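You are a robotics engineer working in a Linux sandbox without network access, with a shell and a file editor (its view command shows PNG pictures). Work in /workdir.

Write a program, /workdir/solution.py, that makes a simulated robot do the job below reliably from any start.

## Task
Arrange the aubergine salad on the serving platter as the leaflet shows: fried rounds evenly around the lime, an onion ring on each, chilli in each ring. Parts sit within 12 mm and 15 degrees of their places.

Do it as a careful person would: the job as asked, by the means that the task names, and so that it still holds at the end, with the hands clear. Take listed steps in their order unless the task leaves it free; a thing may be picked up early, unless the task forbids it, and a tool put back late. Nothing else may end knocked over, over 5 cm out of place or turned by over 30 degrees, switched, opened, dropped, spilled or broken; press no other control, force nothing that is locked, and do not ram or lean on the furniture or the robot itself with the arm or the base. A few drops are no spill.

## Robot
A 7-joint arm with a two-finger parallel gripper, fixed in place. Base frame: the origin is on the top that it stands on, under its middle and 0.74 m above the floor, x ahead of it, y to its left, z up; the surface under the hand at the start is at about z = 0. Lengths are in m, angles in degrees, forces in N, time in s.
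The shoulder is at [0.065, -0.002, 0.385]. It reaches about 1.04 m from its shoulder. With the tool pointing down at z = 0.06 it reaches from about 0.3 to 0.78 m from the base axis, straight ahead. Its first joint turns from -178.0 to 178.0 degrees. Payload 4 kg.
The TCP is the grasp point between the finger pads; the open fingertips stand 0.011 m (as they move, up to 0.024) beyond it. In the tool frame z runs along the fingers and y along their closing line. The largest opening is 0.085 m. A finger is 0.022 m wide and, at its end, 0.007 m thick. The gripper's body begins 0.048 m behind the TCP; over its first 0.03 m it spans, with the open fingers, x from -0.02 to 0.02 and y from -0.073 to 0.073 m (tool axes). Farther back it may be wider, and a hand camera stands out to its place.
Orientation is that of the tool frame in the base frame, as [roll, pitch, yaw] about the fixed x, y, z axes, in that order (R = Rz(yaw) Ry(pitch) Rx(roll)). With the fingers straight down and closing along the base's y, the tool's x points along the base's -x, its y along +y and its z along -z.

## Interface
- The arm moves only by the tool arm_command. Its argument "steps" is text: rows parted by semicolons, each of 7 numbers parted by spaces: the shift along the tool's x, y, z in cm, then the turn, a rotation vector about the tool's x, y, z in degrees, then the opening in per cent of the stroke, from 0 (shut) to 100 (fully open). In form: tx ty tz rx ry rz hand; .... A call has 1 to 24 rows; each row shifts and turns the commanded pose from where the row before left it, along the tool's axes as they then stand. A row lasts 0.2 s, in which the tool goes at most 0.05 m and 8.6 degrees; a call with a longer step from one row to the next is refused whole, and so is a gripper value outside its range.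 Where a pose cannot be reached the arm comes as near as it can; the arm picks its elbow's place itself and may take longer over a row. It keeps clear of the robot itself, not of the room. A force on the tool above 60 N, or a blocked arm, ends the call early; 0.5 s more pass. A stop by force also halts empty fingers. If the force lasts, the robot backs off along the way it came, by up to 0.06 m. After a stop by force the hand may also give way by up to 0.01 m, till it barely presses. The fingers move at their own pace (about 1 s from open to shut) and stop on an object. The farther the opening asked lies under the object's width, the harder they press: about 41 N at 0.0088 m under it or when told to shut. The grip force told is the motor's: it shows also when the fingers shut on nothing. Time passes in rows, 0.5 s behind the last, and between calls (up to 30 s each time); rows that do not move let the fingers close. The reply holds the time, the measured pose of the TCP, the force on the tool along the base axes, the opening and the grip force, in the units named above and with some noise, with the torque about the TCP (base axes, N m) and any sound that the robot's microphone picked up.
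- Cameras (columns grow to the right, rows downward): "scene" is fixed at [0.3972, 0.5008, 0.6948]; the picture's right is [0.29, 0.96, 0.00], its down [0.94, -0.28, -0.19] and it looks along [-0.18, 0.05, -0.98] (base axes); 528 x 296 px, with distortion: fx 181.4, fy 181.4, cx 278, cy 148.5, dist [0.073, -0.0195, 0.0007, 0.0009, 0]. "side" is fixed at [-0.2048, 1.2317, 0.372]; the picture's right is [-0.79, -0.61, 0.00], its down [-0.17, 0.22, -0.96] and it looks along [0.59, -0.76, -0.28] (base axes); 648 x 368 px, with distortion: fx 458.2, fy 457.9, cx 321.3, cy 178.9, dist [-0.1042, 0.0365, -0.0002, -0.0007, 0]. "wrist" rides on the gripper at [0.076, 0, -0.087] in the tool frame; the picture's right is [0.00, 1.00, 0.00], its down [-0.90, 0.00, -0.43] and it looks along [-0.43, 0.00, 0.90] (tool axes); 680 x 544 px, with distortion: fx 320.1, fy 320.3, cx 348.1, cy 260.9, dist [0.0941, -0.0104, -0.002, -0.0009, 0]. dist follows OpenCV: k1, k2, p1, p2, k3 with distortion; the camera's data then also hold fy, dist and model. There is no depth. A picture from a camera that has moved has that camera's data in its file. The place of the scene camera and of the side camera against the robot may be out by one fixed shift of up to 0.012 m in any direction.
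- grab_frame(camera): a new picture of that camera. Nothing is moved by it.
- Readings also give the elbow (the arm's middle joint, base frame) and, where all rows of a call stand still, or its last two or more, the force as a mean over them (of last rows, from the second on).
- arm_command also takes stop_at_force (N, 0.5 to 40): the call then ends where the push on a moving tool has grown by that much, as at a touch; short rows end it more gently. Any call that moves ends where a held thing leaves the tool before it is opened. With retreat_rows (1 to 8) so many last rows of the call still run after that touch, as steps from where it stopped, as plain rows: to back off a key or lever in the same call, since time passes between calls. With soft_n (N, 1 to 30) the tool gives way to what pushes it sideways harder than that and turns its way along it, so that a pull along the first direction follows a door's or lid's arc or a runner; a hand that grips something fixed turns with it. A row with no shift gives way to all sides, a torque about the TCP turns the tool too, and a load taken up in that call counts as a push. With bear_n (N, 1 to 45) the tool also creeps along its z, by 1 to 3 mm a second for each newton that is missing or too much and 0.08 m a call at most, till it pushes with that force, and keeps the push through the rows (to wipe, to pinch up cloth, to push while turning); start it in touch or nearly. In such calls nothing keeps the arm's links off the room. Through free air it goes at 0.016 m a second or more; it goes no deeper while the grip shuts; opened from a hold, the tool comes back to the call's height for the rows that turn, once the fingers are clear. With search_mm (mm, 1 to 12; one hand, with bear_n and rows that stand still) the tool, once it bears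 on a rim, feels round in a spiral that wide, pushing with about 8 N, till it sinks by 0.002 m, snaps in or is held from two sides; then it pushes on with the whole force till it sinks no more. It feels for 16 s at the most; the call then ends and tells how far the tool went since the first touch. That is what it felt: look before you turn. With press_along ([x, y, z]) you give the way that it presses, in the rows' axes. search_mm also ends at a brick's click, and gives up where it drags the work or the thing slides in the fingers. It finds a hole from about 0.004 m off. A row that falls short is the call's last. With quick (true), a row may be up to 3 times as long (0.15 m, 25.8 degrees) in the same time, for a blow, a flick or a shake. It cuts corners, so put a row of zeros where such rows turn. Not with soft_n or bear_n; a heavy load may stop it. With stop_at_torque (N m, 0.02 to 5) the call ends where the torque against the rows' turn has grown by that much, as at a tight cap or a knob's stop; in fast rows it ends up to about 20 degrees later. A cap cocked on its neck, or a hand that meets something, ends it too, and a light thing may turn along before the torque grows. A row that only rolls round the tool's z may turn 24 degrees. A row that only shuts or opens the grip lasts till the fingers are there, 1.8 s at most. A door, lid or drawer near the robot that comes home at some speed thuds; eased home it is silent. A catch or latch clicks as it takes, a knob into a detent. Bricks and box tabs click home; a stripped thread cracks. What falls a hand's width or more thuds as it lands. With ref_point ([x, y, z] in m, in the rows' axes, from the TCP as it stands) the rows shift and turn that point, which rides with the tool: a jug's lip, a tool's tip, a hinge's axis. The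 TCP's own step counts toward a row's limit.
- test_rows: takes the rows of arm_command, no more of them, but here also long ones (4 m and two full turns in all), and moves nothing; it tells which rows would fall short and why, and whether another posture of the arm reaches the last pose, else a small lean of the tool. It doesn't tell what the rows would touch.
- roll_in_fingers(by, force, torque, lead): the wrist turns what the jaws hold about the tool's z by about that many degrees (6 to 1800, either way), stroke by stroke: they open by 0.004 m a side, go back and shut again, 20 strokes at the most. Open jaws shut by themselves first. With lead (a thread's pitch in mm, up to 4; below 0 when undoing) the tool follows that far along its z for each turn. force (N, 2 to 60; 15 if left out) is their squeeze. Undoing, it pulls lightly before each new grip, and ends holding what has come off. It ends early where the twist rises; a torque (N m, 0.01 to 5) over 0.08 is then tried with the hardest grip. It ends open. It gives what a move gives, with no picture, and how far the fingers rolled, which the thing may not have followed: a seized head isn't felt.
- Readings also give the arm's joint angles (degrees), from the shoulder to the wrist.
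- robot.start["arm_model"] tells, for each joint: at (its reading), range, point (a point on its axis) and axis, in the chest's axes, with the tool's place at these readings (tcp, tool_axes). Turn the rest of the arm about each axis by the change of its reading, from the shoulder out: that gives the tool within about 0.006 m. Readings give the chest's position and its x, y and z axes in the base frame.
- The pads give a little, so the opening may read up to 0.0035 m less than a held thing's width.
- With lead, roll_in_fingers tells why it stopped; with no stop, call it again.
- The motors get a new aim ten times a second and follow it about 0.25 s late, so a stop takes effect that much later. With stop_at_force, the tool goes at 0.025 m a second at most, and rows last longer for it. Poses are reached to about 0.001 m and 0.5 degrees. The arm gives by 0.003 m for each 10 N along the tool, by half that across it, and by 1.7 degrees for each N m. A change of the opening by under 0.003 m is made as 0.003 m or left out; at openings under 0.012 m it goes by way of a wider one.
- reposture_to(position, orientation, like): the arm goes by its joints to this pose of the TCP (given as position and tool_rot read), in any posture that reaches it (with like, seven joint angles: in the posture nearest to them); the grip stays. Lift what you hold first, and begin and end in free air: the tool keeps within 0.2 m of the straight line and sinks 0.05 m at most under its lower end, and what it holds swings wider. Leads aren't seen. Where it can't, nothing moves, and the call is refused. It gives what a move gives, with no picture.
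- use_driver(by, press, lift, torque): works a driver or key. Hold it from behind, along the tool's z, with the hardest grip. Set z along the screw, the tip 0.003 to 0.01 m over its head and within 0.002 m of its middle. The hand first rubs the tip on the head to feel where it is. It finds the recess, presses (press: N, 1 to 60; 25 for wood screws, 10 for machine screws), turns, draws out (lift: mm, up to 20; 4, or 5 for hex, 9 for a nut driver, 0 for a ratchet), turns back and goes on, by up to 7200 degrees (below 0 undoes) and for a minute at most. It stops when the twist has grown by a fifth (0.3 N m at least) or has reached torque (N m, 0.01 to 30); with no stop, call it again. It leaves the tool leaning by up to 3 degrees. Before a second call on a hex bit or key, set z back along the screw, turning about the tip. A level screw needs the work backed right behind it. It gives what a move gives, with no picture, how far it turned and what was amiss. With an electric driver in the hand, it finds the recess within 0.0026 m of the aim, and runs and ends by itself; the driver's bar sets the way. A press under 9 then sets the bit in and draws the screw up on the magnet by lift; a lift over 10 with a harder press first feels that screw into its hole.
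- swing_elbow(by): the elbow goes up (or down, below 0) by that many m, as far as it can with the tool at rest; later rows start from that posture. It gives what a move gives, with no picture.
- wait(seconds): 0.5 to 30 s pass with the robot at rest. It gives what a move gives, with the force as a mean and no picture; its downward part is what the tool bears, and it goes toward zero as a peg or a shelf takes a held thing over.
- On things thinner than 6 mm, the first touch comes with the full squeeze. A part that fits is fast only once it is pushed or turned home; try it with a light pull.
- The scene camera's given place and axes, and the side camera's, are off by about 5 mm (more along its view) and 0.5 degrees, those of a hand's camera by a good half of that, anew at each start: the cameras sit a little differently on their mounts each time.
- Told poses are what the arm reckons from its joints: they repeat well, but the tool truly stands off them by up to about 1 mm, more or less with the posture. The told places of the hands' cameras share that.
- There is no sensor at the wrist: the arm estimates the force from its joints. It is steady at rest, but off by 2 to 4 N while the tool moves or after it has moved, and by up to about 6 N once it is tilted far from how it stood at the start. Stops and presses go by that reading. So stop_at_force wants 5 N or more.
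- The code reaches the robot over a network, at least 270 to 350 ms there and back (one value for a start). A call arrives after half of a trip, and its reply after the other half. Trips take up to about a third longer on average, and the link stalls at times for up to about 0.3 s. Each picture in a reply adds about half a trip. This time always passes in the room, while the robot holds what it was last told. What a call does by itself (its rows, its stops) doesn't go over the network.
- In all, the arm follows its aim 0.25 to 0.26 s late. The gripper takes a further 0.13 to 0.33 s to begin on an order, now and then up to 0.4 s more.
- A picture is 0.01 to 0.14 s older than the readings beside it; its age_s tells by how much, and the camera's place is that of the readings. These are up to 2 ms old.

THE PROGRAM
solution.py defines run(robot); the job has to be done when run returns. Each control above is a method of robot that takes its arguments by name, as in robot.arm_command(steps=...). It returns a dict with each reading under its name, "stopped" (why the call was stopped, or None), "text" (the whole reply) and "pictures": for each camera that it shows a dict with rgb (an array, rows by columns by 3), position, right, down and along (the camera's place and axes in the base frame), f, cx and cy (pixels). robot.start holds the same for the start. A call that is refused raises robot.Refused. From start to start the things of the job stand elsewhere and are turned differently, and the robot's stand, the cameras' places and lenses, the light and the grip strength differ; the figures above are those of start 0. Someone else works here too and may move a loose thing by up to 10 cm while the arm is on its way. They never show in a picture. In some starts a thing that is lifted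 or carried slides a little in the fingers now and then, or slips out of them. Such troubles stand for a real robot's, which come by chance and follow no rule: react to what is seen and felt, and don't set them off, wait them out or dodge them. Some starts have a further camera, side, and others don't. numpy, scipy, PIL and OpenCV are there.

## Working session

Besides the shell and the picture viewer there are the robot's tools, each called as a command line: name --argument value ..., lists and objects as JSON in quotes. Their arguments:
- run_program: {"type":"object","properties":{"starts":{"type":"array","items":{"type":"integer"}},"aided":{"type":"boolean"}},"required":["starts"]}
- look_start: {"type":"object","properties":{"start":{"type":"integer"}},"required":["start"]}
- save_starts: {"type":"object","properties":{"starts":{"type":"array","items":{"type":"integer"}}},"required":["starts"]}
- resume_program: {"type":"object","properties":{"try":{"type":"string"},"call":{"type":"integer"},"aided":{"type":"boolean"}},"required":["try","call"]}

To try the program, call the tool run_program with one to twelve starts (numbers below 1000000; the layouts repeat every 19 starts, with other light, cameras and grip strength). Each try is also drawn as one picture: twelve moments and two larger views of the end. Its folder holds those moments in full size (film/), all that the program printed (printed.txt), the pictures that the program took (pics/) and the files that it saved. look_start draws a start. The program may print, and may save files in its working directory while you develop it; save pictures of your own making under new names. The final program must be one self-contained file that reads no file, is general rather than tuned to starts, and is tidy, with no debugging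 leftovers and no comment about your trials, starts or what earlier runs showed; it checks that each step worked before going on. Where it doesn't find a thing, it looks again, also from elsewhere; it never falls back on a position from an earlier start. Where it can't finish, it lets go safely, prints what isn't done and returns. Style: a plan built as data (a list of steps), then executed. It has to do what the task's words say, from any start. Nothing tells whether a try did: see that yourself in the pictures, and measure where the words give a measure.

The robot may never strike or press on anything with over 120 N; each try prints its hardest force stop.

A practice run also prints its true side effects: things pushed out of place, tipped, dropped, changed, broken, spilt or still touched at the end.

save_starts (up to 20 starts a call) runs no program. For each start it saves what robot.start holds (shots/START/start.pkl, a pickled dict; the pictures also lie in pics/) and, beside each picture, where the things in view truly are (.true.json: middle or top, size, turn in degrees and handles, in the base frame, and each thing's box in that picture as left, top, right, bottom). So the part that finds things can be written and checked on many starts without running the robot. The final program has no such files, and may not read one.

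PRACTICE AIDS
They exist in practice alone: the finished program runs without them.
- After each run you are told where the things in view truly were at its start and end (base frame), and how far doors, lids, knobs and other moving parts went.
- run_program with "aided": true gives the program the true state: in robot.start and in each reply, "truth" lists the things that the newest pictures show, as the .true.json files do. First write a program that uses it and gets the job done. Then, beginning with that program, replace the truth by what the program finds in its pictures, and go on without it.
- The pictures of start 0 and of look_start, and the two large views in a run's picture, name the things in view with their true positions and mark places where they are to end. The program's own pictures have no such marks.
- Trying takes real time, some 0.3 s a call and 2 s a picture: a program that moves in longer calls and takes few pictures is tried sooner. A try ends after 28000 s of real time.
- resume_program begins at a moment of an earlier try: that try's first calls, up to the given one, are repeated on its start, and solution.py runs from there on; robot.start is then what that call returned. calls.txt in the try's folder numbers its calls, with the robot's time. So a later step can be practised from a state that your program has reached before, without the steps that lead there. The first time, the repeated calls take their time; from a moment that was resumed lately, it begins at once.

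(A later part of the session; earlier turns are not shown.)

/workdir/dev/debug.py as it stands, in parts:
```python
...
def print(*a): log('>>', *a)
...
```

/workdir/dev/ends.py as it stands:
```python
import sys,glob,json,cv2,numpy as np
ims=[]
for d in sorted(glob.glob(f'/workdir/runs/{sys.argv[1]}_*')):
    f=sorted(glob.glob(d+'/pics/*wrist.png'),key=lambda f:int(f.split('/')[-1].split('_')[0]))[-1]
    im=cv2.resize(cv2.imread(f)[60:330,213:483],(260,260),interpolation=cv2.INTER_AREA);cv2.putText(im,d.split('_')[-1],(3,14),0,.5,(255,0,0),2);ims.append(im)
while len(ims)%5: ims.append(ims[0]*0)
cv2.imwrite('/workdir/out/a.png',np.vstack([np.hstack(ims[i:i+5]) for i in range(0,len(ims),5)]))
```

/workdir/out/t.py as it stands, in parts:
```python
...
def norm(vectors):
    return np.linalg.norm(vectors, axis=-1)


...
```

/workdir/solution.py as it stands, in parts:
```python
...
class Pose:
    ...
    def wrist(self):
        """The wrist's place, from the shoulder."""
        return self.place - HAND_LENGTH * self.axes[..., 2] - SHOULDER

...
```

run_program --starts '[1001,2002,3003,4004,5005,6006,7007,8008,9009,10010]'

```text
start 1001: the program ran to its end; ended at 721 s after 324 calls; force stops 0; side effects: none; picture: runs/025_start1001/film.png
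truly, at the start (base frame, m): serving platter middle [0.803, 0.334, 0.011], turned 133.0 degrees; lime half middle [0.6, -0.015, 0.023], turned -45.0 degrees; fried aubergine round middle [0.502, 0.3, 0.007], turned 141.0 degrees; red onion ring middle [0.334, 0.158, 0.005], turned 179.0 degrees; green chilli piece middle [0.524, 0.053, 0.019], turned 165.0 degrees; fried aubergine round middle [0.673, 0.077, 0.019], turned -123.0 degrees; red onion ring middle [0.607, 0.107, 0.017], turned -3.0 degrees; green chilli piece middle [0.527, 0.154, 0.019], turned 141.0 degrees; fried aubergine round middle [0.69, 0.174, 0.019], turned 97.0 degrees; red onion ring middle [0.718, -0.112, 0.005], turned -106.0 degrees; green chilli piece middle [0.424, 0.246, 0.007], turned 73.0 degrees; fried aubergine round middle [0.74, 0.125, 0.019], turned 168.0 degrees; red onion ring middle [0.392, 0.305, 0.005], turned -32.0 degrees; green chilli piece middle [0.583, 0.162, 0.019], turned 17.0 degrees; fried aubergine round middle [0.544, 0.226, 0.019], turned -121.0 degrees; red onion ring middle [0.491, 0.1, 0.017], turned 165.0 degrees
truly, at the end (base frame, m): serving platter middle [0.803, 0.334, 0.011], turned 133.0 degrees; lime half middle [0.803, 0.334, 0.017], turned -1.0 degrees; fried aubergine round middle [0.762, 0.296, 0.013], turned -179.0 degrees; red onion ring middle [0.762, 0.295, 0.026], turned 167.0 degrees; green chilli piece middle [0.755, 0.364, 0.027], turned -179.0 degrees; fried aubergine round middle [0.827, 0.282, 0.013], turned -149.0 degrees; red onion ring middle [0.817, 0.389, 0.026], turned 13.0 degrees; green chilli piece middle [0.816, 0.391, 0.027], turned 144.0 degrees; fried aubergine round middle [0.816, 0.39, 0.013], turned 117.0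 degrees; red onion ring middle [0.86, 0.34, 0.026], turned -75.0 degrees; green chilli piece middle [0.762, 0.298, 0.027], turned 51.0 degrees; fried aubergine round middle [0.86, 0.34, 0.013], turned -179.0 degrees; red onion ring middle [0.829, 0.281, 0.026], turned -52.0 degrees; green chilli piece middle [0.859, 0.341, 0.027], turned 23.0 degrees; fried aubergine round middle [0.756, 0.361, 0.013], turned -149.0 degrees; red onion ring middle [0.756, 0.361, 0.026], turned 177.0 degrees
The salad is arranged.

start 2002: the program ran to its end; ended at 736 s after 325 calls; force stops 0; side effects: none; picture: runs/025_start2002/film.png
truly, at the start (base frame, m): serving platter middle [0.817, 0.333, 0.011], turned 138.0 degrees; lime half middle [0.631, -0.051, 0.015], turned -34.0 degrees; fried aubergine round middle [0.448, 0.101, 0.019], turned 124.0 degrees; red onion ring middle [0.655, 0.097, 0.017], turned -13.0 degrees; green chilli piece middle [0.537, 0.073, 0.019], turned -103.0 degrees; fried aubergine round middle [0.653, 0.251, 0.019], turned 34.0 degrees; red onion ring middle [0.457, 0.272, 0.005], turned -46.0 degrees; fried aubergine round middle [0.69, 0.174, 0.019], turned 97.0 degrees; red onion ring middle [0.607, 0.299, 0.017], turned -107.0 degrees; green chilli piece middle [0.659, 0.398, 0.007], turned -114.0 degrees; fried aubergine round middle [0.74, 0.125, 0.019], turned 168.0 degrees; red onion ring middle [0.374, 0.069, 0.009], turned 79.0 degrees; green chilli piece middle [0.448, 0.019, 0.007], turned 70.0 degrees; fried aubergine round middle [0.384, 0.186, 0.007], turned 118.0 degrees; red onion ring middle [0.595, 0.147, 0.017], turned -3.0 degrees; green chilli piece middle [0.727, -0.065, 0.007], turned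 103.0 degrees
truly, at the end (base frame, m): serving platter middle [0.817, 0.333, 0.011], turned 138.0 degrees; lime half middle [0.814, 0.335, 0.017], turned 33.0 degrees; fried aubergine round middle [0.765, 0.356, 0.013], turned 116.0 degrees; red onion ring middle [0.847, 0.283, 0.026], turned -3.0 degrees; green chilli piece middle [0.765, 0.358, 0.027], turned -72.0 degrees; fried aubergine round middle [0.847, 0.284, 0.013], turned 1.0 degrees; red onion ring middle [0.765, 0.357, 0.026], turned -53.0 degrees; fried aubergine round middle [0.823, 0.39, 0.013], turned 118.0 degrees; red onion ring middle [0.824, 0.39, 0.026], turned -110.0 degrees; green chilli piece middle [0.873, 0.346, 0.027], turned -113.0 degrees; fried aubergine round middle [0.872, 0.346, 0.013], turned -179.0 degrees; red onion ring middle [0.78, 0.293, 0.026], turned 20.0 degrees; green chilli piece middle [0.781, 0.294, 0.027], turned 104.0 degrees; fried aubergine round middle [0.78, 0.293, 0.013], turned 142.0 degrees; red onion ring middle [0.873, 0.346, 0.026], turned 4.0 degrees; cane mat middle [0.375, 0.043, 0.008], turned -45.0 degrees
The salad is arranged.

start 3003: the program ran to its end; ended at 816 s after 352 calls; force stops 0; side effects: none; picture: runs/025_start3003/film.png
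truly, at the start (base frame, m): serving platter middle [0.34, 0.8, 0.011], turned -90.0 degrees; lime half middle [0.406, 0.405, 0.023], turned 98.0 degrees; fried aubergine round middle [0.181, 0.627, 0.016], turned -63.0 degrees; red onion ring middle [0.309, 0.476, 0.017], turned 162.0 degrees; green chilli piece middle [0.046, 0.512, 0.007], turned 8.0 degrees; fried aubergine round middle [0.303, 0.389, 0.019], turned 176.0 degrees; red onion ring middle [0.256, 0.59, 0.017], turned -162.0 degrees; green chilli piece middle [0.077, 0.491, 0.007], turned 7.0 degrees; fried aubergine round middle [0.36, 0.617, 0.019], turned 66.0 degrees; red onion ring middle [0.564, 0.455, 0.005], turned 15.0 degrees; green chilli piece middle [0.42, 0.513, 0.019], turned -143.0 degrees; fried aubergine round middle [0.449, 0.616, 0.019], turned -134.0 degrees; red onion ring middle [0.12, 0.319, 0.005], turned 44.0 degrees; green chilli piece middle [0.145, 0.384, 0.007], turned 125.0 degrees; fried aubergine round middle [0.135, 0.544, 0.007], turned 107.0 degrees; red onion ring middle [0.209, 0.412, 0.017], turned 95.0 degrees
truly, at the end (base frame, m): serving platter middle [0.34, 0.8, 0.011], turned -90.0 degrees; lime half middle [0.34, 0.801, 0.017], turned -171.0 degrees; fried aubergine round middle [0.294, 0.768, 0.013], turned 179.0 degrees; red onion ring middle [0.295, 0.834, 0.026], turned 175.0 degrees; green chilli piece middle [0.358, 0.854, 0.027], turned -26.0 degrees; fried aubergine round middle [0.357, 0.747, 0.013], turned -152.0 degrees; red onion ring middle [0.358, 0.855, 0.026], turned -163.0 degrees; green chilli piece middle [0.293, 0.836, 0.027], turned 7.0 degrees; fried aubergine round middle [0.397, 0.8, 0.013], turned 49.0 degrees; red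 onion ring middle [0.398, 0.8, 0.026], turned 38.0 degrees; green chilli piece middle [0.397, 0.801, 0.027], turned -130.0 degrees; fried aubergine round middle [0.358, 0.853, 0.013], turned -121.0 degrees; red onion ring middle [0.294, 0.768, 0.026], turned 59.0 degrees; green chilli piece middle [0.356, 0.747, 0.027], turned 111.0 degrees; fried aubergine round middle [0.294, 0.833, 0.013], turned 129.0 degrees; red onion ring middle [0.357, 0.746, 0.026], turned 96.0 degrees
The salad is arranged.

start 4004: the program ran to its end; ended at 754 s after 327 calls; force stops 0; side effects: none; picture: runs/025_start4004/film.png
truly, at the start (base frame, m): serving platter middle [0.795, 0.435, 0.011], turned -49.0 degrees; lime half middle [0.571, 0.066, 0.023], turned -46.0 degrees; fried aubergine round middle [0.443, 0.326, 0.007], turned 16.0 degrees; red onion ring middle [0.513, 0.181, 0.017], turned -154.0 degrees; green chilli piece middle [0.613, 0.185, 0.019], turned 109.0 degrees; fried aubergine round middle [0.62, 0.295, 0.019], turned 148.0 degrees; red onion ring middle [0.669, 0.166, 0.017], turned 110.0 degrees; green chilli piece middle [0.6, 0.154, 0.019], turned 179.0 degrees; fried aubergine round middle [0.69, 0.245, 0.019], turned 97.0 degrees; red onion ring middle [0.557, 0.226, 0.017], turned -127.0 degrees; green chilli piece middle [0.501, 0.259, 0.019], turned -55.0 degrees; fried aubergine round middle [0.75, 0.178, 0.019], turned -51.0 degrees; red onion ring middle [0.354, 0.305, 0.005], turned 108.0 degrees; green chilli piece middle [0.629, -0.024, 0.007], turned -30.0 degrees; fried aubergine round middle [0.554, 0.381, 0.014], turned -86.0 degrees; red onion ring middle [0.686, 0.074, 0.012], turned -111.0 degrees
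truly, at the end (base frame, m): serving platter middle [0.795, 0.435, 0.011], turned -49.0 degrees; lime half middle [0.795, 0.436, 0.017], turned 57.0 degrees; fried aubergine round middle [0.781, 0.381, 0.013], turned 23.0 degrees; red onion ring middle [0.784, 0.381, 0.026], turned -150.0 degrees; green chilli piece middle [0.773, 0.491, 0.027], turned 125.0 degrees; fried aubergine round middle [0.772, 0.489, 0.013], turned -174.0 degrees; red onion ring middle [0.846, 0.405, 0.026], turned 122.0 degrees; green chilli piece middle [0.845, 0.407, 0.027], turned 174.0 degrees; fried aubergine round middle [0.838, 0.472, 0.013], turned 108.0 degrees; red onion ring middle [0.773, 0.489, 0.026], turned -105.0 degrees; green chilli piece middle [0.739, 0.433, 0.027], turned -49.0 degrees; fried aubergine round middle [0.844, 0.405, 0.013], turned -48.0 degrees; red onion ring middle [0.74, 0.431, 0.026], turned 95.0 degrees; green chilli piece middle [0.783, 0.383, 0.027], turned -7.0 degrees; fried aubergine round middle [0.739, 0.431, 0.013], turned 150.0 degrees; red onion ring middle [0.838, 0.472, 0.026], turned -33.0 degrees
The salad is arranged.

start 5005: the program ran to its end; ended at 814 s after 363 calls; force stops 0; side effects: none; picture: runs/025_start5005/film.png
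truly, at the start (base frame, m): serving platter middle [0.792, 0.344, 0.011], turned -132.0 degrees; lime half middle [0.61, 0.135, 0.023], turned 139.0 degrees; fried aubergine round middle [0.368, 0.166, 0.007], turned -97.0 degrees; red onion ring middle [0.411, 0.26, 0.005], turned -31.0 degrees; green chilli piece middle [0.655, 0.037, 0.019], turned 146.0 degrees; fried aubergine round middle [0.757, 0.126, 0.019], turned -70.0 degrees; red onion ring middle [0.455, 0.045, 0.005], turned 172.0 degrees; green chilli piece middle [0.623, 0.183, 0.019], turned -58.0 degrees; fried aubergine round middle [0.69, 0.174, 0.019], turned 97.0 degrees; red onion ring middle [0.728, -0.118, 0.005], turned 39.0 degrees; green chilli piece middle [0.769, -0.074, 0.007], turned -18.0 degrees; fried aubergine round middle [0.503, 0.168, 0.019], turned -139.0 degrees; red onion ring middle [0.541, 0.402, 0.005], turned 21.0 degrees; green chilli piece middle [0.511, 0.002, 0.007], turned -174.0 degrees; fried aubergine round middle [0.563, 0.239, 0.019], turned -42.0 degrees; red onion ring middle [0.613, 0.28, 0.017], turned 32.0 degrees
truly, at the end (base frame, m): serving platter middle [0.792, 0.344, 0.011], turned -132.0 degrees; lime half middle [0.794, 0.345, 0.017], turned 142.0 degrees; fried aubergine round middle [0.738, 0.352, 0.013], turned -87.0 degrees; red onion ring middle [0.769, 0.293, 0.026], turned -48.0 degrees; green chilli piece middle [0.836, 0.307, 0.027], turned 168.0 degrees; fried aubergine round middle [0.842, 0.372, 0.013], turned -55.0 degrees; red onion ring middle [0.738, 0.352, 0.026], turned 164.0 degrees; green chilli piece middle [0.782, 0.403, 0.027], turned -37.0 degrees; fried aubergine round middle [0.835, 0.306, 0.013], turned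 83.0 degrees; red onion ring middle [0.843, 0.372, 0.026], turned 70.0 degrees; fried aubergine round middle [0.769, 0.293, 0.013], turned -117.0 degrees; red onion ring middle [0.782, 0.402, 0.026], turned 10.0 degrees; green chilli piece middle [0.768, 0.292, 0.027], turned -86.0 degrees; fried aubergine round middle [0.781, 0.401, 0.013], turned -8.0 degrees; red onion ring middle [0.836, 0.306, 0.026], turned 25.0 degrees; green chilli piece middle [0.737, 0.353, 0.027], turned 141.0 degrees
Trying again: the piece isn't where it was.
The salad is arranged.

start 6006: the program ran to its end; ended at 971 s after 428 calls; force stops 0; side effects: none; picture: runs/025_start6006/film.png
truly, at the start (base frame, m): serving platter middle [0.761, 0.368, 0.011], turned -135.0 degrees; lime half middle [0.622, -0.042, 0.011], turned -64.0 degrees; fried aubergine round middle [0.556, 0.309, 0.019], turned -45.0 degrees; red onion ring middle [0.419, 0.293, 0.005], turned -123.0 degrees; green chilli piece middle [0.595, 0.276, 0.019], turned -34.0 degrees; fried aubergine round middle [0.512, 0.357, 0.007], turned -122.0 degrees; red onion ring middle [0.712, -0.02, 0.005], turned -121.0 degrees; green chilli piece middle [0.539, 0.083, 0.019], turned -62.0 degrees; fried aubergine round middle [0.685, 0.19, 0.019], turned -159.0 degrees; red onion ring middle [0.563, 0.217, 0.017], turned 29.0 degrees; green chilli piece middle [0.665, 0.03, 0.007], turned 8.0 degrees; fried aubergine round middle [0.588, 0.152, 0.019], turned 141.0 degrees; red onion ring middle [0.462, 0.197, 0.017], turned 118.0 degrees; green chilli piece middle [0.518, 0.147, 0.019], turned 21.0 degrees; fried aubergine round middle [0.509, 0.262, 0.019], turned -121.0 degrees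; red onion ring middle [0.403, 0.115, 0.012], turned 174.0 degrees
truly, at the end (base frame, m): serving platter middle [0.761, 0.368, 0.011], turned -135.0 degrees; lime half middle [0.761, 0.369, 0.017], turned -34.0 degrees; fried aubergine round middle [0.753, 0.426, 0.013], turned -4.0 degrees; red onion ring middle [0.754, 0.426, 0.026], turned -131.0 degrees; green chilli piece middle [0.753, 0.428, 0.027], turned -38.0 degrees; fried aubergine round middle [0.734, 0.32, 0.013], turned -24.0 degrees; red onion ring middle [0.707, 0.378, 0.026], turned -116.0 degrees; green chilli piece middle [0.706, 0.379, 0.027], turned -86.0 degrees; fried aubergine round middle [0.812, 0.394, 0.013], turned -148.0 degrees; red onion ring middle [0.813, 0.395, 0.026], turned 31.0 degrees; green chilli piece middle [0.812, 0.395, 0.027], turned 40.0 degrees; fried aubergine round middle [0.801, 0.329, 0.013], turned 118.0 degrees; red onion ring middle [0.801, 0.328, 0.026], turned 116.0 degrees; green chilli piece middle [0.801, 0.329, 0.027], turned 16.0 degrees; fried aubergine round middle [0.708, 0.378, 0.013], turned -128.0 degrees; red onion ring middle [0.732, 0.319, 0.026], turned 132.0 degrees
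Trying again: stopped in row 5: the held thing left the tool; the commanded pose is now the measured one.
Trying again: the piece didn't come up.
Trying again: the piece didn't come up.
The salad is arranged.

start 7007: the program ran to its end; ended at 744 s after 324 calls; force stops 0; side effects: none; picture: runs/025_start7007/film.png
truly, at the start (base frame, m): serving platter middle [0.733, 0.361, 0.011], turned -130.0 degrees; lime half middle [0.662, -0.051, 0.011], turned 91.0 degrees; fried aubergine round middle [0.234, 0.15, 0.007], turned 176.0 degrees; red onion ring middle [0.696, 0.138, 0.017], turned -98.0 degrees; green chilli piece middle [0.739, 0.097, 0.019], turned -43.0 degrees; fried aubergine round middle [0.452, 0.258, 0.007], turned 49.0 degrees; red onion ring middle [0.56, 0.246, 0.017], turned 128.0 degrees; green chilli piece middle [0.588, -0.034, 0.019], turned 113.0 degrees; fried aubergine round middle [0.591, -0.126, 0.007], turned -170.0 degrees; red onion ring middle [0.553, 0.045, 0.017], turned -51.0 degrees; green chilli piece middle [0.436, 0.048, 0.019], turned -64.0 degrees; fried aubergine round middle [0.505, 0.308, 0.007], turned -41.0 degrees; red onion ring middle [0.348, 0.153, 0.005], turned -1.0 degrees; green chilli piece middle [0.557, -0.067, 0.019], turned -152.0 degrees; fried aubergine round middle [0.479, 0.174, 0.019], turned -105.0 degrees; red onion ring middle [0.643, 0.029, 0.017], turned -95.0 degrees
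truly, at the end (base frame, m): serving platter middle [0.733, 0.361, 0.011], turned -130.0 degrees; lime half middle [0.734, 0.361, 0.017], turned 145.0 degrees; fried aubergine round middle [0.678, 0.366, 0.013], turned 128.0 degrees; red onion ring middle [0.782, 0.391, 0.026], turned -80.0 degrees; green chilli piece middle [0.782, 0.392, 0.027], turned -20.0 degrees; fried aubergine round middle [0.72, 0.418, 0.013], turned 77.0 degrees; red onion ring middle [0.721, 0.419, 0.026], turned 137.0 degrees; green chilli piece middle [0.719, 0.42, 0.027], turned 140.0 degrees; fried aubergine round middle [0.777, 0.324, 0.013], turned -152.0 degrees; red onion ring middle [0.712, 0.31, 0.026], turned -22.0 degrees; green chilli piece middle [0.679, 0.367, 0.027], turned -41.0 degrees; fried aubergine round middle [0.783, 0.392, 0.013], turned -48.0 degrees; red onion ring middle [0.678, 0.366, 0.026], turned -1.0 degrees; green chilli piece middle [0.778, 0.326, 0.027], turned -86.0 degrees; fried aubergine round middle [0.712, 0.31, 0.013], turned -80.0 degrees; red onion ring middle [0.778, 0.324, 0.026], turned -75.0 degrees
The salad is arranged.

start 8008: the program ran to its end; ended at 759 s after 338 calls; force stops 0; side effects: none; picture: runs/025_start8008/film.png
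truly, at the start (base frame, m): serving platter middle [0.796, 0.358, 0.011], turned -125.0 degrees; lime half middle [0.6, -0.015, 0.023], turned -45.0 degrees; fried aubergine round middle [0.591, 0.273, 0.019], turned -45.0 degrees; red onion ring middle [0.453, 0.041, 0.005], turned -56.0 degrees; green chilli piece middle [0.412, 0.067, 0.011], turned 98.0 degrees; fried aubergine round middle [0.682, -0.002, 0.015], turned -110.0 degrees; red onion ring middle [0.446, 0.355, 0.005], turned -163.0 degrees; green chilli piece middle [0.542, -0.005, 0.019], turned 55.0 degrees; fried aubergine round middle [0.661, -0.081, 0.007], turned 43.0 degrees; red onion ring middle [0.712, 0.182, 0.017], turned -15.0 degrees; green chilli piece middle [0.611, 0.222, 0.019], turned 75.0 degrees; fried aubergine round middle [0.641, 0.12, 0.019], turned -136.0 degrees; red onion ring middle [0.525, 0.474, 0.005], turned 21.0 degrees; green chilli piece middle [0.381, 0.22, 0.007], turned 50.0 degrees; fried aubergine round middle [0.502, 0.103, 0.019], turned -132.0 degrees; red onion ring middle [0.578, 0.073, 0.017], turned -89.0 degrees
truly, at the end (base frame, m): serving platter middle [0.796, 0.358, 0.011], turned -125.0 degrees; lime half middle [0.796, 0.359, 0.017], turned 3.0 degrees; fried aubergine round middle [0.78, 0.306, 0.013], turned -50.0 degrees; red onion ring middle [0.742, 0.358, 0.026], turned -44.0 degrees; green chilli piece middle [0.742, 0.358, 0.027], turned 108.0 degrees; fried aubergine round middle [0.843, 0.392, 0.013], turned -45.0 degrees; red onion ring middle [0.78, 0.413, 0.026], turned -168.0 degrees; green chilli piece middle [0.779, 0.411, 0.027], turned 156.0 degrees; fried aubergine round middle [0.844, 0.325, 0.013], turned 64.0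 degrees; red onion ring middle [0.843, 0.392, 0.026], turned -7.0 degrees; green chilli piece middle [0.842, 0.393, 0.027], turned 79.0 degrees; fried aubergine round middle [0.779, 0.413, 0.013], turned -87.0 degrees; red onion ring middle [0.845, 0.325, 0.026], turned -4.0 degrees; green chilli piece middle [0.78, 0.307, 0.027], turned 35.0 degrees; fried aubergine round middle [0.741, 0.358, 0.013], turned -138.0 degrees; red onion ring middle [0.781, 0.305, 0.026], turned -67.0 degrees
Trying again: the piece isn't where it was.
The salad is arranged.

start 9009: the program ran to its end; ended at 892 s after 384 calls; force stops 0; side effects: none; picture: runs/025_start9009/film.png
truly, at the start (base frame, m): serving platter middle [0.77, 0.299, 0.011], turned -141.0 degrees; lime half middle [0.565, -0.015, 0.023], turned -64.0 degrees; fried aubergine round middle [0.361, 0.171, 0.007], turned -46.0 degrees; red onion ring middle [0.654, 0.056, 0.017], turned 157.0 degrees; green chilli piece middle [0.637, 0.121, 0.019], turned -97.0 degrees; fried aubergine round middle [0.418, 0.235, 0.007], turned -63.0 degrees; red onion ring middle [0.47, 0.134, 0.017], turned -103.0 degrees; green chilli piece middle [0.625, -0.078, 0.007], turned -152.0 degrees; fried aubergine round middle [0.329, 0.111, 0.009], turned 46.0 degrees; red onion ring middle [0.597, 0.195, 0.017], turned 33.0 degrees; green chilli piece middle [0.397, 0.145, 0.007], turned 47.0 degrees; fried aubergine round middle [0.512, 0.321, 0.007], turned 65.0 degrees; red onion ring middle [0.484, 0.051, 0.017], turned -24.0 degrees; green chilli piece middle [0.67, 0.135, 0.019], turned 177.0 degrees; fried aubergine round middle [0.509, 0.191, 0.019], turned -121.0 degrees; red onion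 ring middle [0.561, 0.139, 0.017], turned -44.0 degrees
truly, at the end (base frame, m): serving platter middle [0.77, 0.299, 0.011], turned -141.0 degrees; lime half middle [0.77, 0.3, 0.017], turned -40.0 degrees; fried aubergine round middle [0.719, 0.315, 0.013], turned -79.0 degrees; red onion ring middle [0.825, 0.319, 0.026], turned 172.0 degrees; green chilli piece middle [0.769, 0.36, 0.027], turned -82.0 degrees; fried aubergine round middle [0.806, 0.254, 0.013], turned -99.0 degrees; red onion ring middle [0.718, 0.315, 0.026], turned -104.0 degrees; green chilli piece middle [0.807, 0.257, 0.027], turned -122.0 degrees; fried aubergine round middle [0.739, 0.254, 0.013], turned 4.0 degrees; red onion ring middle [0.77, 0.358, 0.026], turned 39.0 degrees; green chilli piece middle [0.739, 0.256, 0.027], turned 129.0 degrees; fried aubergine round middle [0.824, 0.32, 0.013], turned 52.0 degrees; red onion ring middle [0.74, 0.254, 0.026], turned -3.0 degrees; green chilli piece middle [0.825, 0.32, 0.027], turned -170.0 degrees; fried aubergine round middle [0.768, 0.357, 0.013], turned -70.0 degrees; red onion ring middle [0.807, 0.255, 0.026], turned -42.0 degrees
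Trying again: the piece isn't where it was.
The salad is arranged.

start 10010: the program ran to its end; ended at 729 s after 324 calls; force stops 0; side effects: none; picture: runs/025_start10010/film.png
truly, at the start (base frame, m): serving platter middle [0.795, 0.418, 0.011], turned 134.0 degrees; lime half middle [0.6, 0.055, 0.023], turned -45.0 degrees; fried aubergine round middle [0.521, 0.397, 0.007], turned -103.0 degrees; red onion ring middle [0.612, 0.133, 0.017], turned 128.0 degrees; green chilli piece middle [0.352, 0.353, 0.007], turned 6.0 degrees; fried aubergine round middle [0.637, 0.206, 0.019], turned -76.0 degrees; red onion ring middle [0.446, 0.176, 0.017], turned 156.0 degrees; green chilli piece middle [0.564, 0.148, 0.019], turned -101.0 degrees; fried aubergine round middle [0.453, 0.302, 0.007], turned 33.0 degrees; red onion ring middle [0.709, 0.251, 0.017], turned -95.0 degrees; green chilli piece middle [0.594, 0.341, 0.019], turned 23.0 degrees; fried aubergine round middle [0.605, 0.278, 0.019], turned -122.0 degrees; red onion ring middle [0.522, 0.247, 0.017], turned -134.0 degrees; green chilli piece middle [0.334, 0.19, 0.011], turned -161.0 degrees; fried aubergine round middle [0.65, 0.008, 0.007], turned 154.0 degrees; red onion ring middle [0.424, 0.375, 0.005], turned 99.0 degrees
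truly, at the end (base frame, m): serving platter middle [0.795, 0.418, 0.011], turned 134.0 degrees; lime half middle [0.798, 0.421, 0.017], turned 8.0 degrees; fried aubergine round middle [0.851, 0.426, 0.013], turned -117.0 degrees; red onion ring middle [0.852, 0.426, 0.026], turned 141.0 degrees; green chilli piece middle [0.745, 0.447, 0.027], turned -4.0 degrees; fried aubergine round middle [0.805, 0.475, 0.013], turned -55.0 degrees; red onion ring middle [0.754, 0.379, 0.026], turned 161.0 degrees; green chilli piece middle [0.806, 0.476, 0.027], turned -78.0 degrees; fried aubergine round middle [0.754, 0.38, 0.013], turned 95.0 degrees; red onion ring middle [0.806, 0.474, 0.026], turned -82.0 degrees; green chilli piece middle [0.851, 0.428, 0.027], turned 25.0 degrees; fried aubergine round middle [0.818, 0.366, 0.013], turned -82.0 degrees; red onion ring middle [0.746, 0.446, 0.026], turned -129.0 degrees; green chilli piece middle [0.754, 0.38, 0.027], turned 169.0 degrees; fried aubergine round middle [0.746, 0.446, 0.013], turned -174.0 degrees; red onion ring middle [0.82, 0.366, 0.026], turned 79.0 degrees
The salad is arranged.
```

```bash
cd /workdir && python dev/ends.py 025 && python - <<'P'
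import numpy as np,glob,cv2
D={1001:"803 334 133 803 334 762 296 762 295 755 364 827 282 817 389 816 391 816 390 860 340 762 298 860 340 829 281 859 341 756 361 756 361",
2002:"817 333 138 814 335 765 356 847 283 765 358 847 284 765 357 823 390 824 390 873 346 872 346 780 293 781 294 780 293 873 346",
3003:"340 800 -90 340 801 294 768 295 834 358 854 357 747 358 855 293 836 397 800 398 800 397 801 358 853 294 768 356 747 294 833 357 746",
4004:"795 435 -49 795 436 781 381 784 381 773 491 772 489 846 405 845 407 838 472 773 489 739 433 844 405 740 431 783 383 739 431 838 472",
5005:"792 344 -132 794 345 738 352 769 293 836 307 842 372 738 352 782 403 835 306 843 372 769 293 782 402 768 292 781 401 836 306 737 353",
6006:"761 368 -135 761 369 753 426 754 426 753 428 734 320 707 378 706 379 812 394 813 395 812 395 801 329 801 328 801 329 708 378 732 319",
7007:"733 361 -130 734 361 678 366 782 391 782 392 720 418 721 419 719 420 777 324 712 310 679 367 783 392 678 366 778 326 712 310 778 324",
8008:"796 358 -125 796 359 780 306 742 358 742 358 843 392 780 413 779 411 844 325 843 392 842 393 779 413 845 325 780 307 741 358 781 305",
9009:"770 299 -141 770 300 719 315 825 319 769 360 806 254 718 315 807 257 739 254 770 358 739 256 824 320 740 254 825 320 768 357 807 255",
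10010:"795 418 134 798 421 851 426 852 426 745 447 805 475 754 379 806 476 754 380 806 474 851 428 818 366 746 446 754 380 746 446 820 366"}
for s,t in D.items():
    v=np.array(t.split(),float);a=np.radians(v[2]+18+72*np.arange(5));S=np.vstack([v[:2],v[:2]+56.5*np.c_[np.cos(a),np.sin(a)]])
    print(s,round(np.linalg.norm(v[3:].reshape(-1,1,2)-S,axis=2).min(1).max(),1),end='; ')
P
echo; grep -n -i -E "left the tool|thud" runs/025_*/calls.txt | cut -c1-200; sed -n 1,3p runs/025_start6006/calls.txt | cut -c1-200; grep -n reposture runs/025_start6006/calls.txt | cut -c1-60
```

```text
1001 3.3; 2002 3.6; 3003 3.1; 4004 4.0; 5005 4.1; 6006 4.3; 7007 4.2; 8008 3.1; 9009 5.0; 10010 4.2; 
1 4.3 s arm_command
2 12.7 s reposture_to
3 14.6 s arm_command
2:2 12.7 s reposture_to
428:428 970.9 s reposture_to
```

View /workdir/out/a.png

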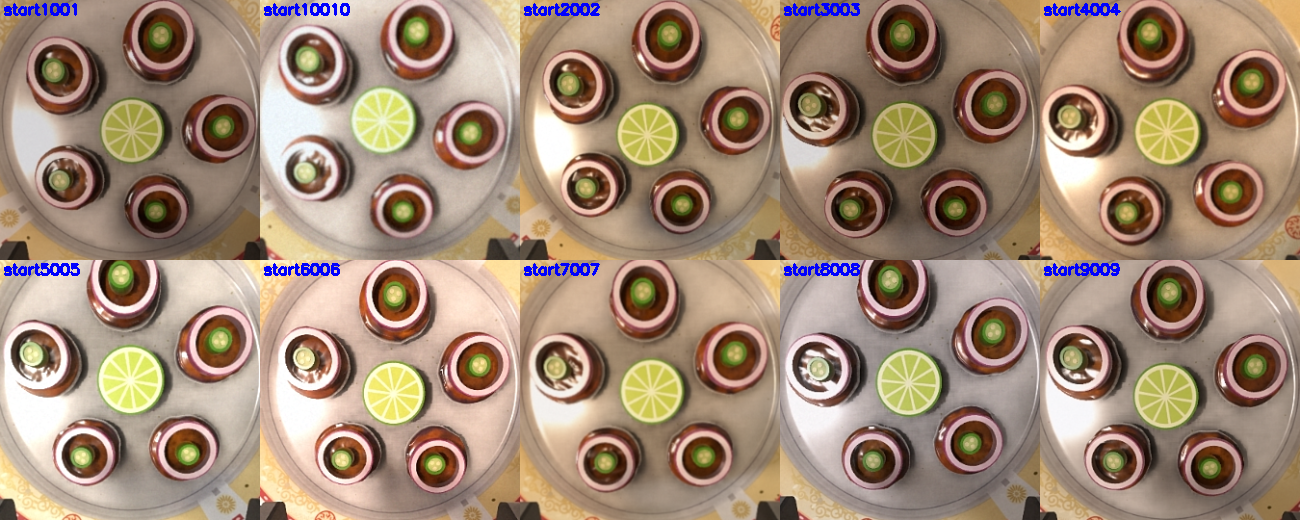

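```bash
cd /workdir && python - <<'P'
import glob,cv2,numpy as np
L=[l.split() for l in open('runs/025_start6006/calls.txt')]
s=''.join('P' if l[3]=='grab_frame' else '.' for l in L);print(s)
F=sorted(glob.glob('runs/025_start6006/pics/*wrist.png'),key=lambda f:int(f.split('/')[-1].split('_')[0]));print(len(F),s.count('P'))
P
cmp solution.py runs/025_start6006/solution.py && echo same
```

```text
...P.P.P.P.P.P.P.P.P..P...P.P.....P.P.P..P...P.P.....P.P.P..P...P.P.....P.P.P..P...P.P.....P.P.P..P...P...P.P.P.P.P..P...P.P.....P.P.P..P...P.P.....P.P.P..P...P.P.....P.P.P..P...P.P.....P.P.P..P...P.P.....P.P.P..P...P.P.....P.P.P..P....P.P.....P.P.P..P...P.P.....P.P.P..P...P.P.....P.P.P..P.....P.P.P.P.P..P...P.P.....P.P.P..P...P.P.....P.P.P..P........P.P.P.P.P..P...P.P.....P.P.P.P.P..P....P.P.....P.P.P.P.P..P...P.P.....P.P..
140 139
same
```

```bash
cd /workdir && python - <<'P'
import glob,cv2,numpy as np,re
L=[l.split() for l in open('runs/025_start6006/calls.txt')]
s=''.join('P' if l[3]=='grab_frame' else '.' for l in L)
F=sorted(glob.glob('runs/025_start6006/pics/*wrist.png'),key=lambda f:int(f.split('/')[-1].split('_')[0]))[1:]
rows=[]
for m in re.finditer(r'P\.\.P(\.{3,8})P\.P\.P\.P\.P',s):
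    k=s[:m.start(1)].count('P')-1
    rows.append(np.hstack([cv2.resize(cv2.imread(F[i]),(272,218),interpolation=cv2.INTER_AREA) for i in (k,k+2,k+6,k+7)]))
cv2.imwrite('out/a.png',np.vstack(rows))
P
```

```text
(no output)
```

View /workdir/out/a.png

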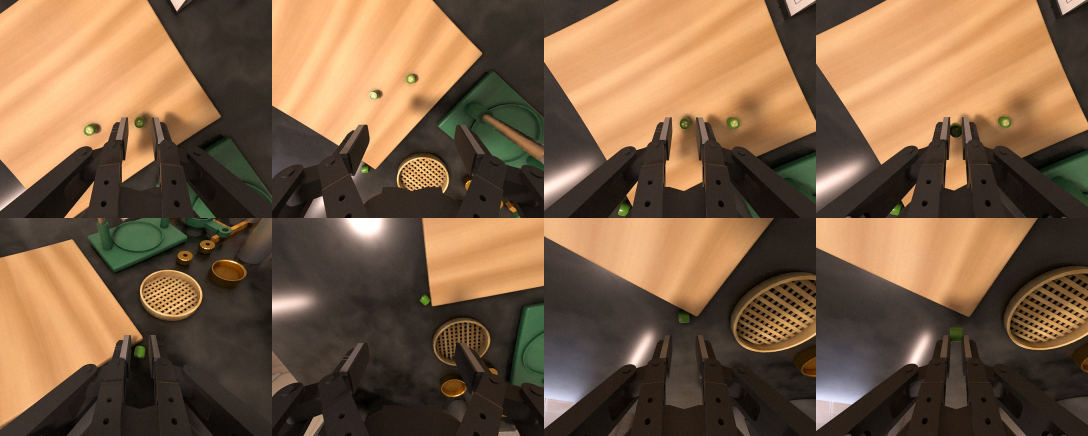

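```bash
cd /workdir && python - <<'P'
import glob,cv2,numpy as np
s=''.join('P' if 'grab_frame' in l else '.' for l in open('runs/025_start6006/calls.txt'))
F=sorted(glob.glob('runs/025_start6006/pics/*wrist.png'),key=lambda f:int(f.split('/')[-1].split('_')[0]))[1:]
k=s[:s.index('P.P...P.P.P.P.P')].count('P')
cv2.imwrite('out/a.png',np.hstack([cv2.resize(cv2.imread(F[i]),(320,256),interpolation=cv2.INTER_AREA) for i in (k,k+1,k+5,k+11)]))
P
```

```text
Traceback (most recent call last):
  File "<stdin>", line 4, in <module>
ValueError: substring not found
```

View /workdir/out/a.png

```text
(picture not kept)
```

```bash
cd /workdir && python - <<'P'
import glob,cv2,numpy as np
s=''.join('P' if 'grab_frame' in l else '.' for l in open('runs/025_start6006/calls.txt'))
F=sorted(glob.glob('runs/025_start6006/pics/*wrist.png'),key=lambda f:int(f.split('/')[-1].split('_')[0]))[1:]
k=s[:s.index('P...P...P.P.P.P.P')].count('P')
cv2.imwrite('out/a.png',np.hstack([cv2.resize(cv2.imread(F[i]),(320,256),interpolation=cv2.INTER_AREA) for i in (k,k+1,k+3,k+8)]))
P
```

```text
(no output)
```

View /workdir/out/a.png

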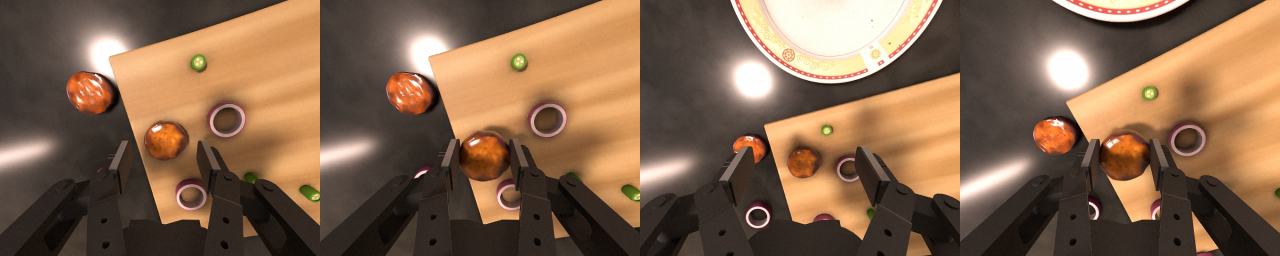

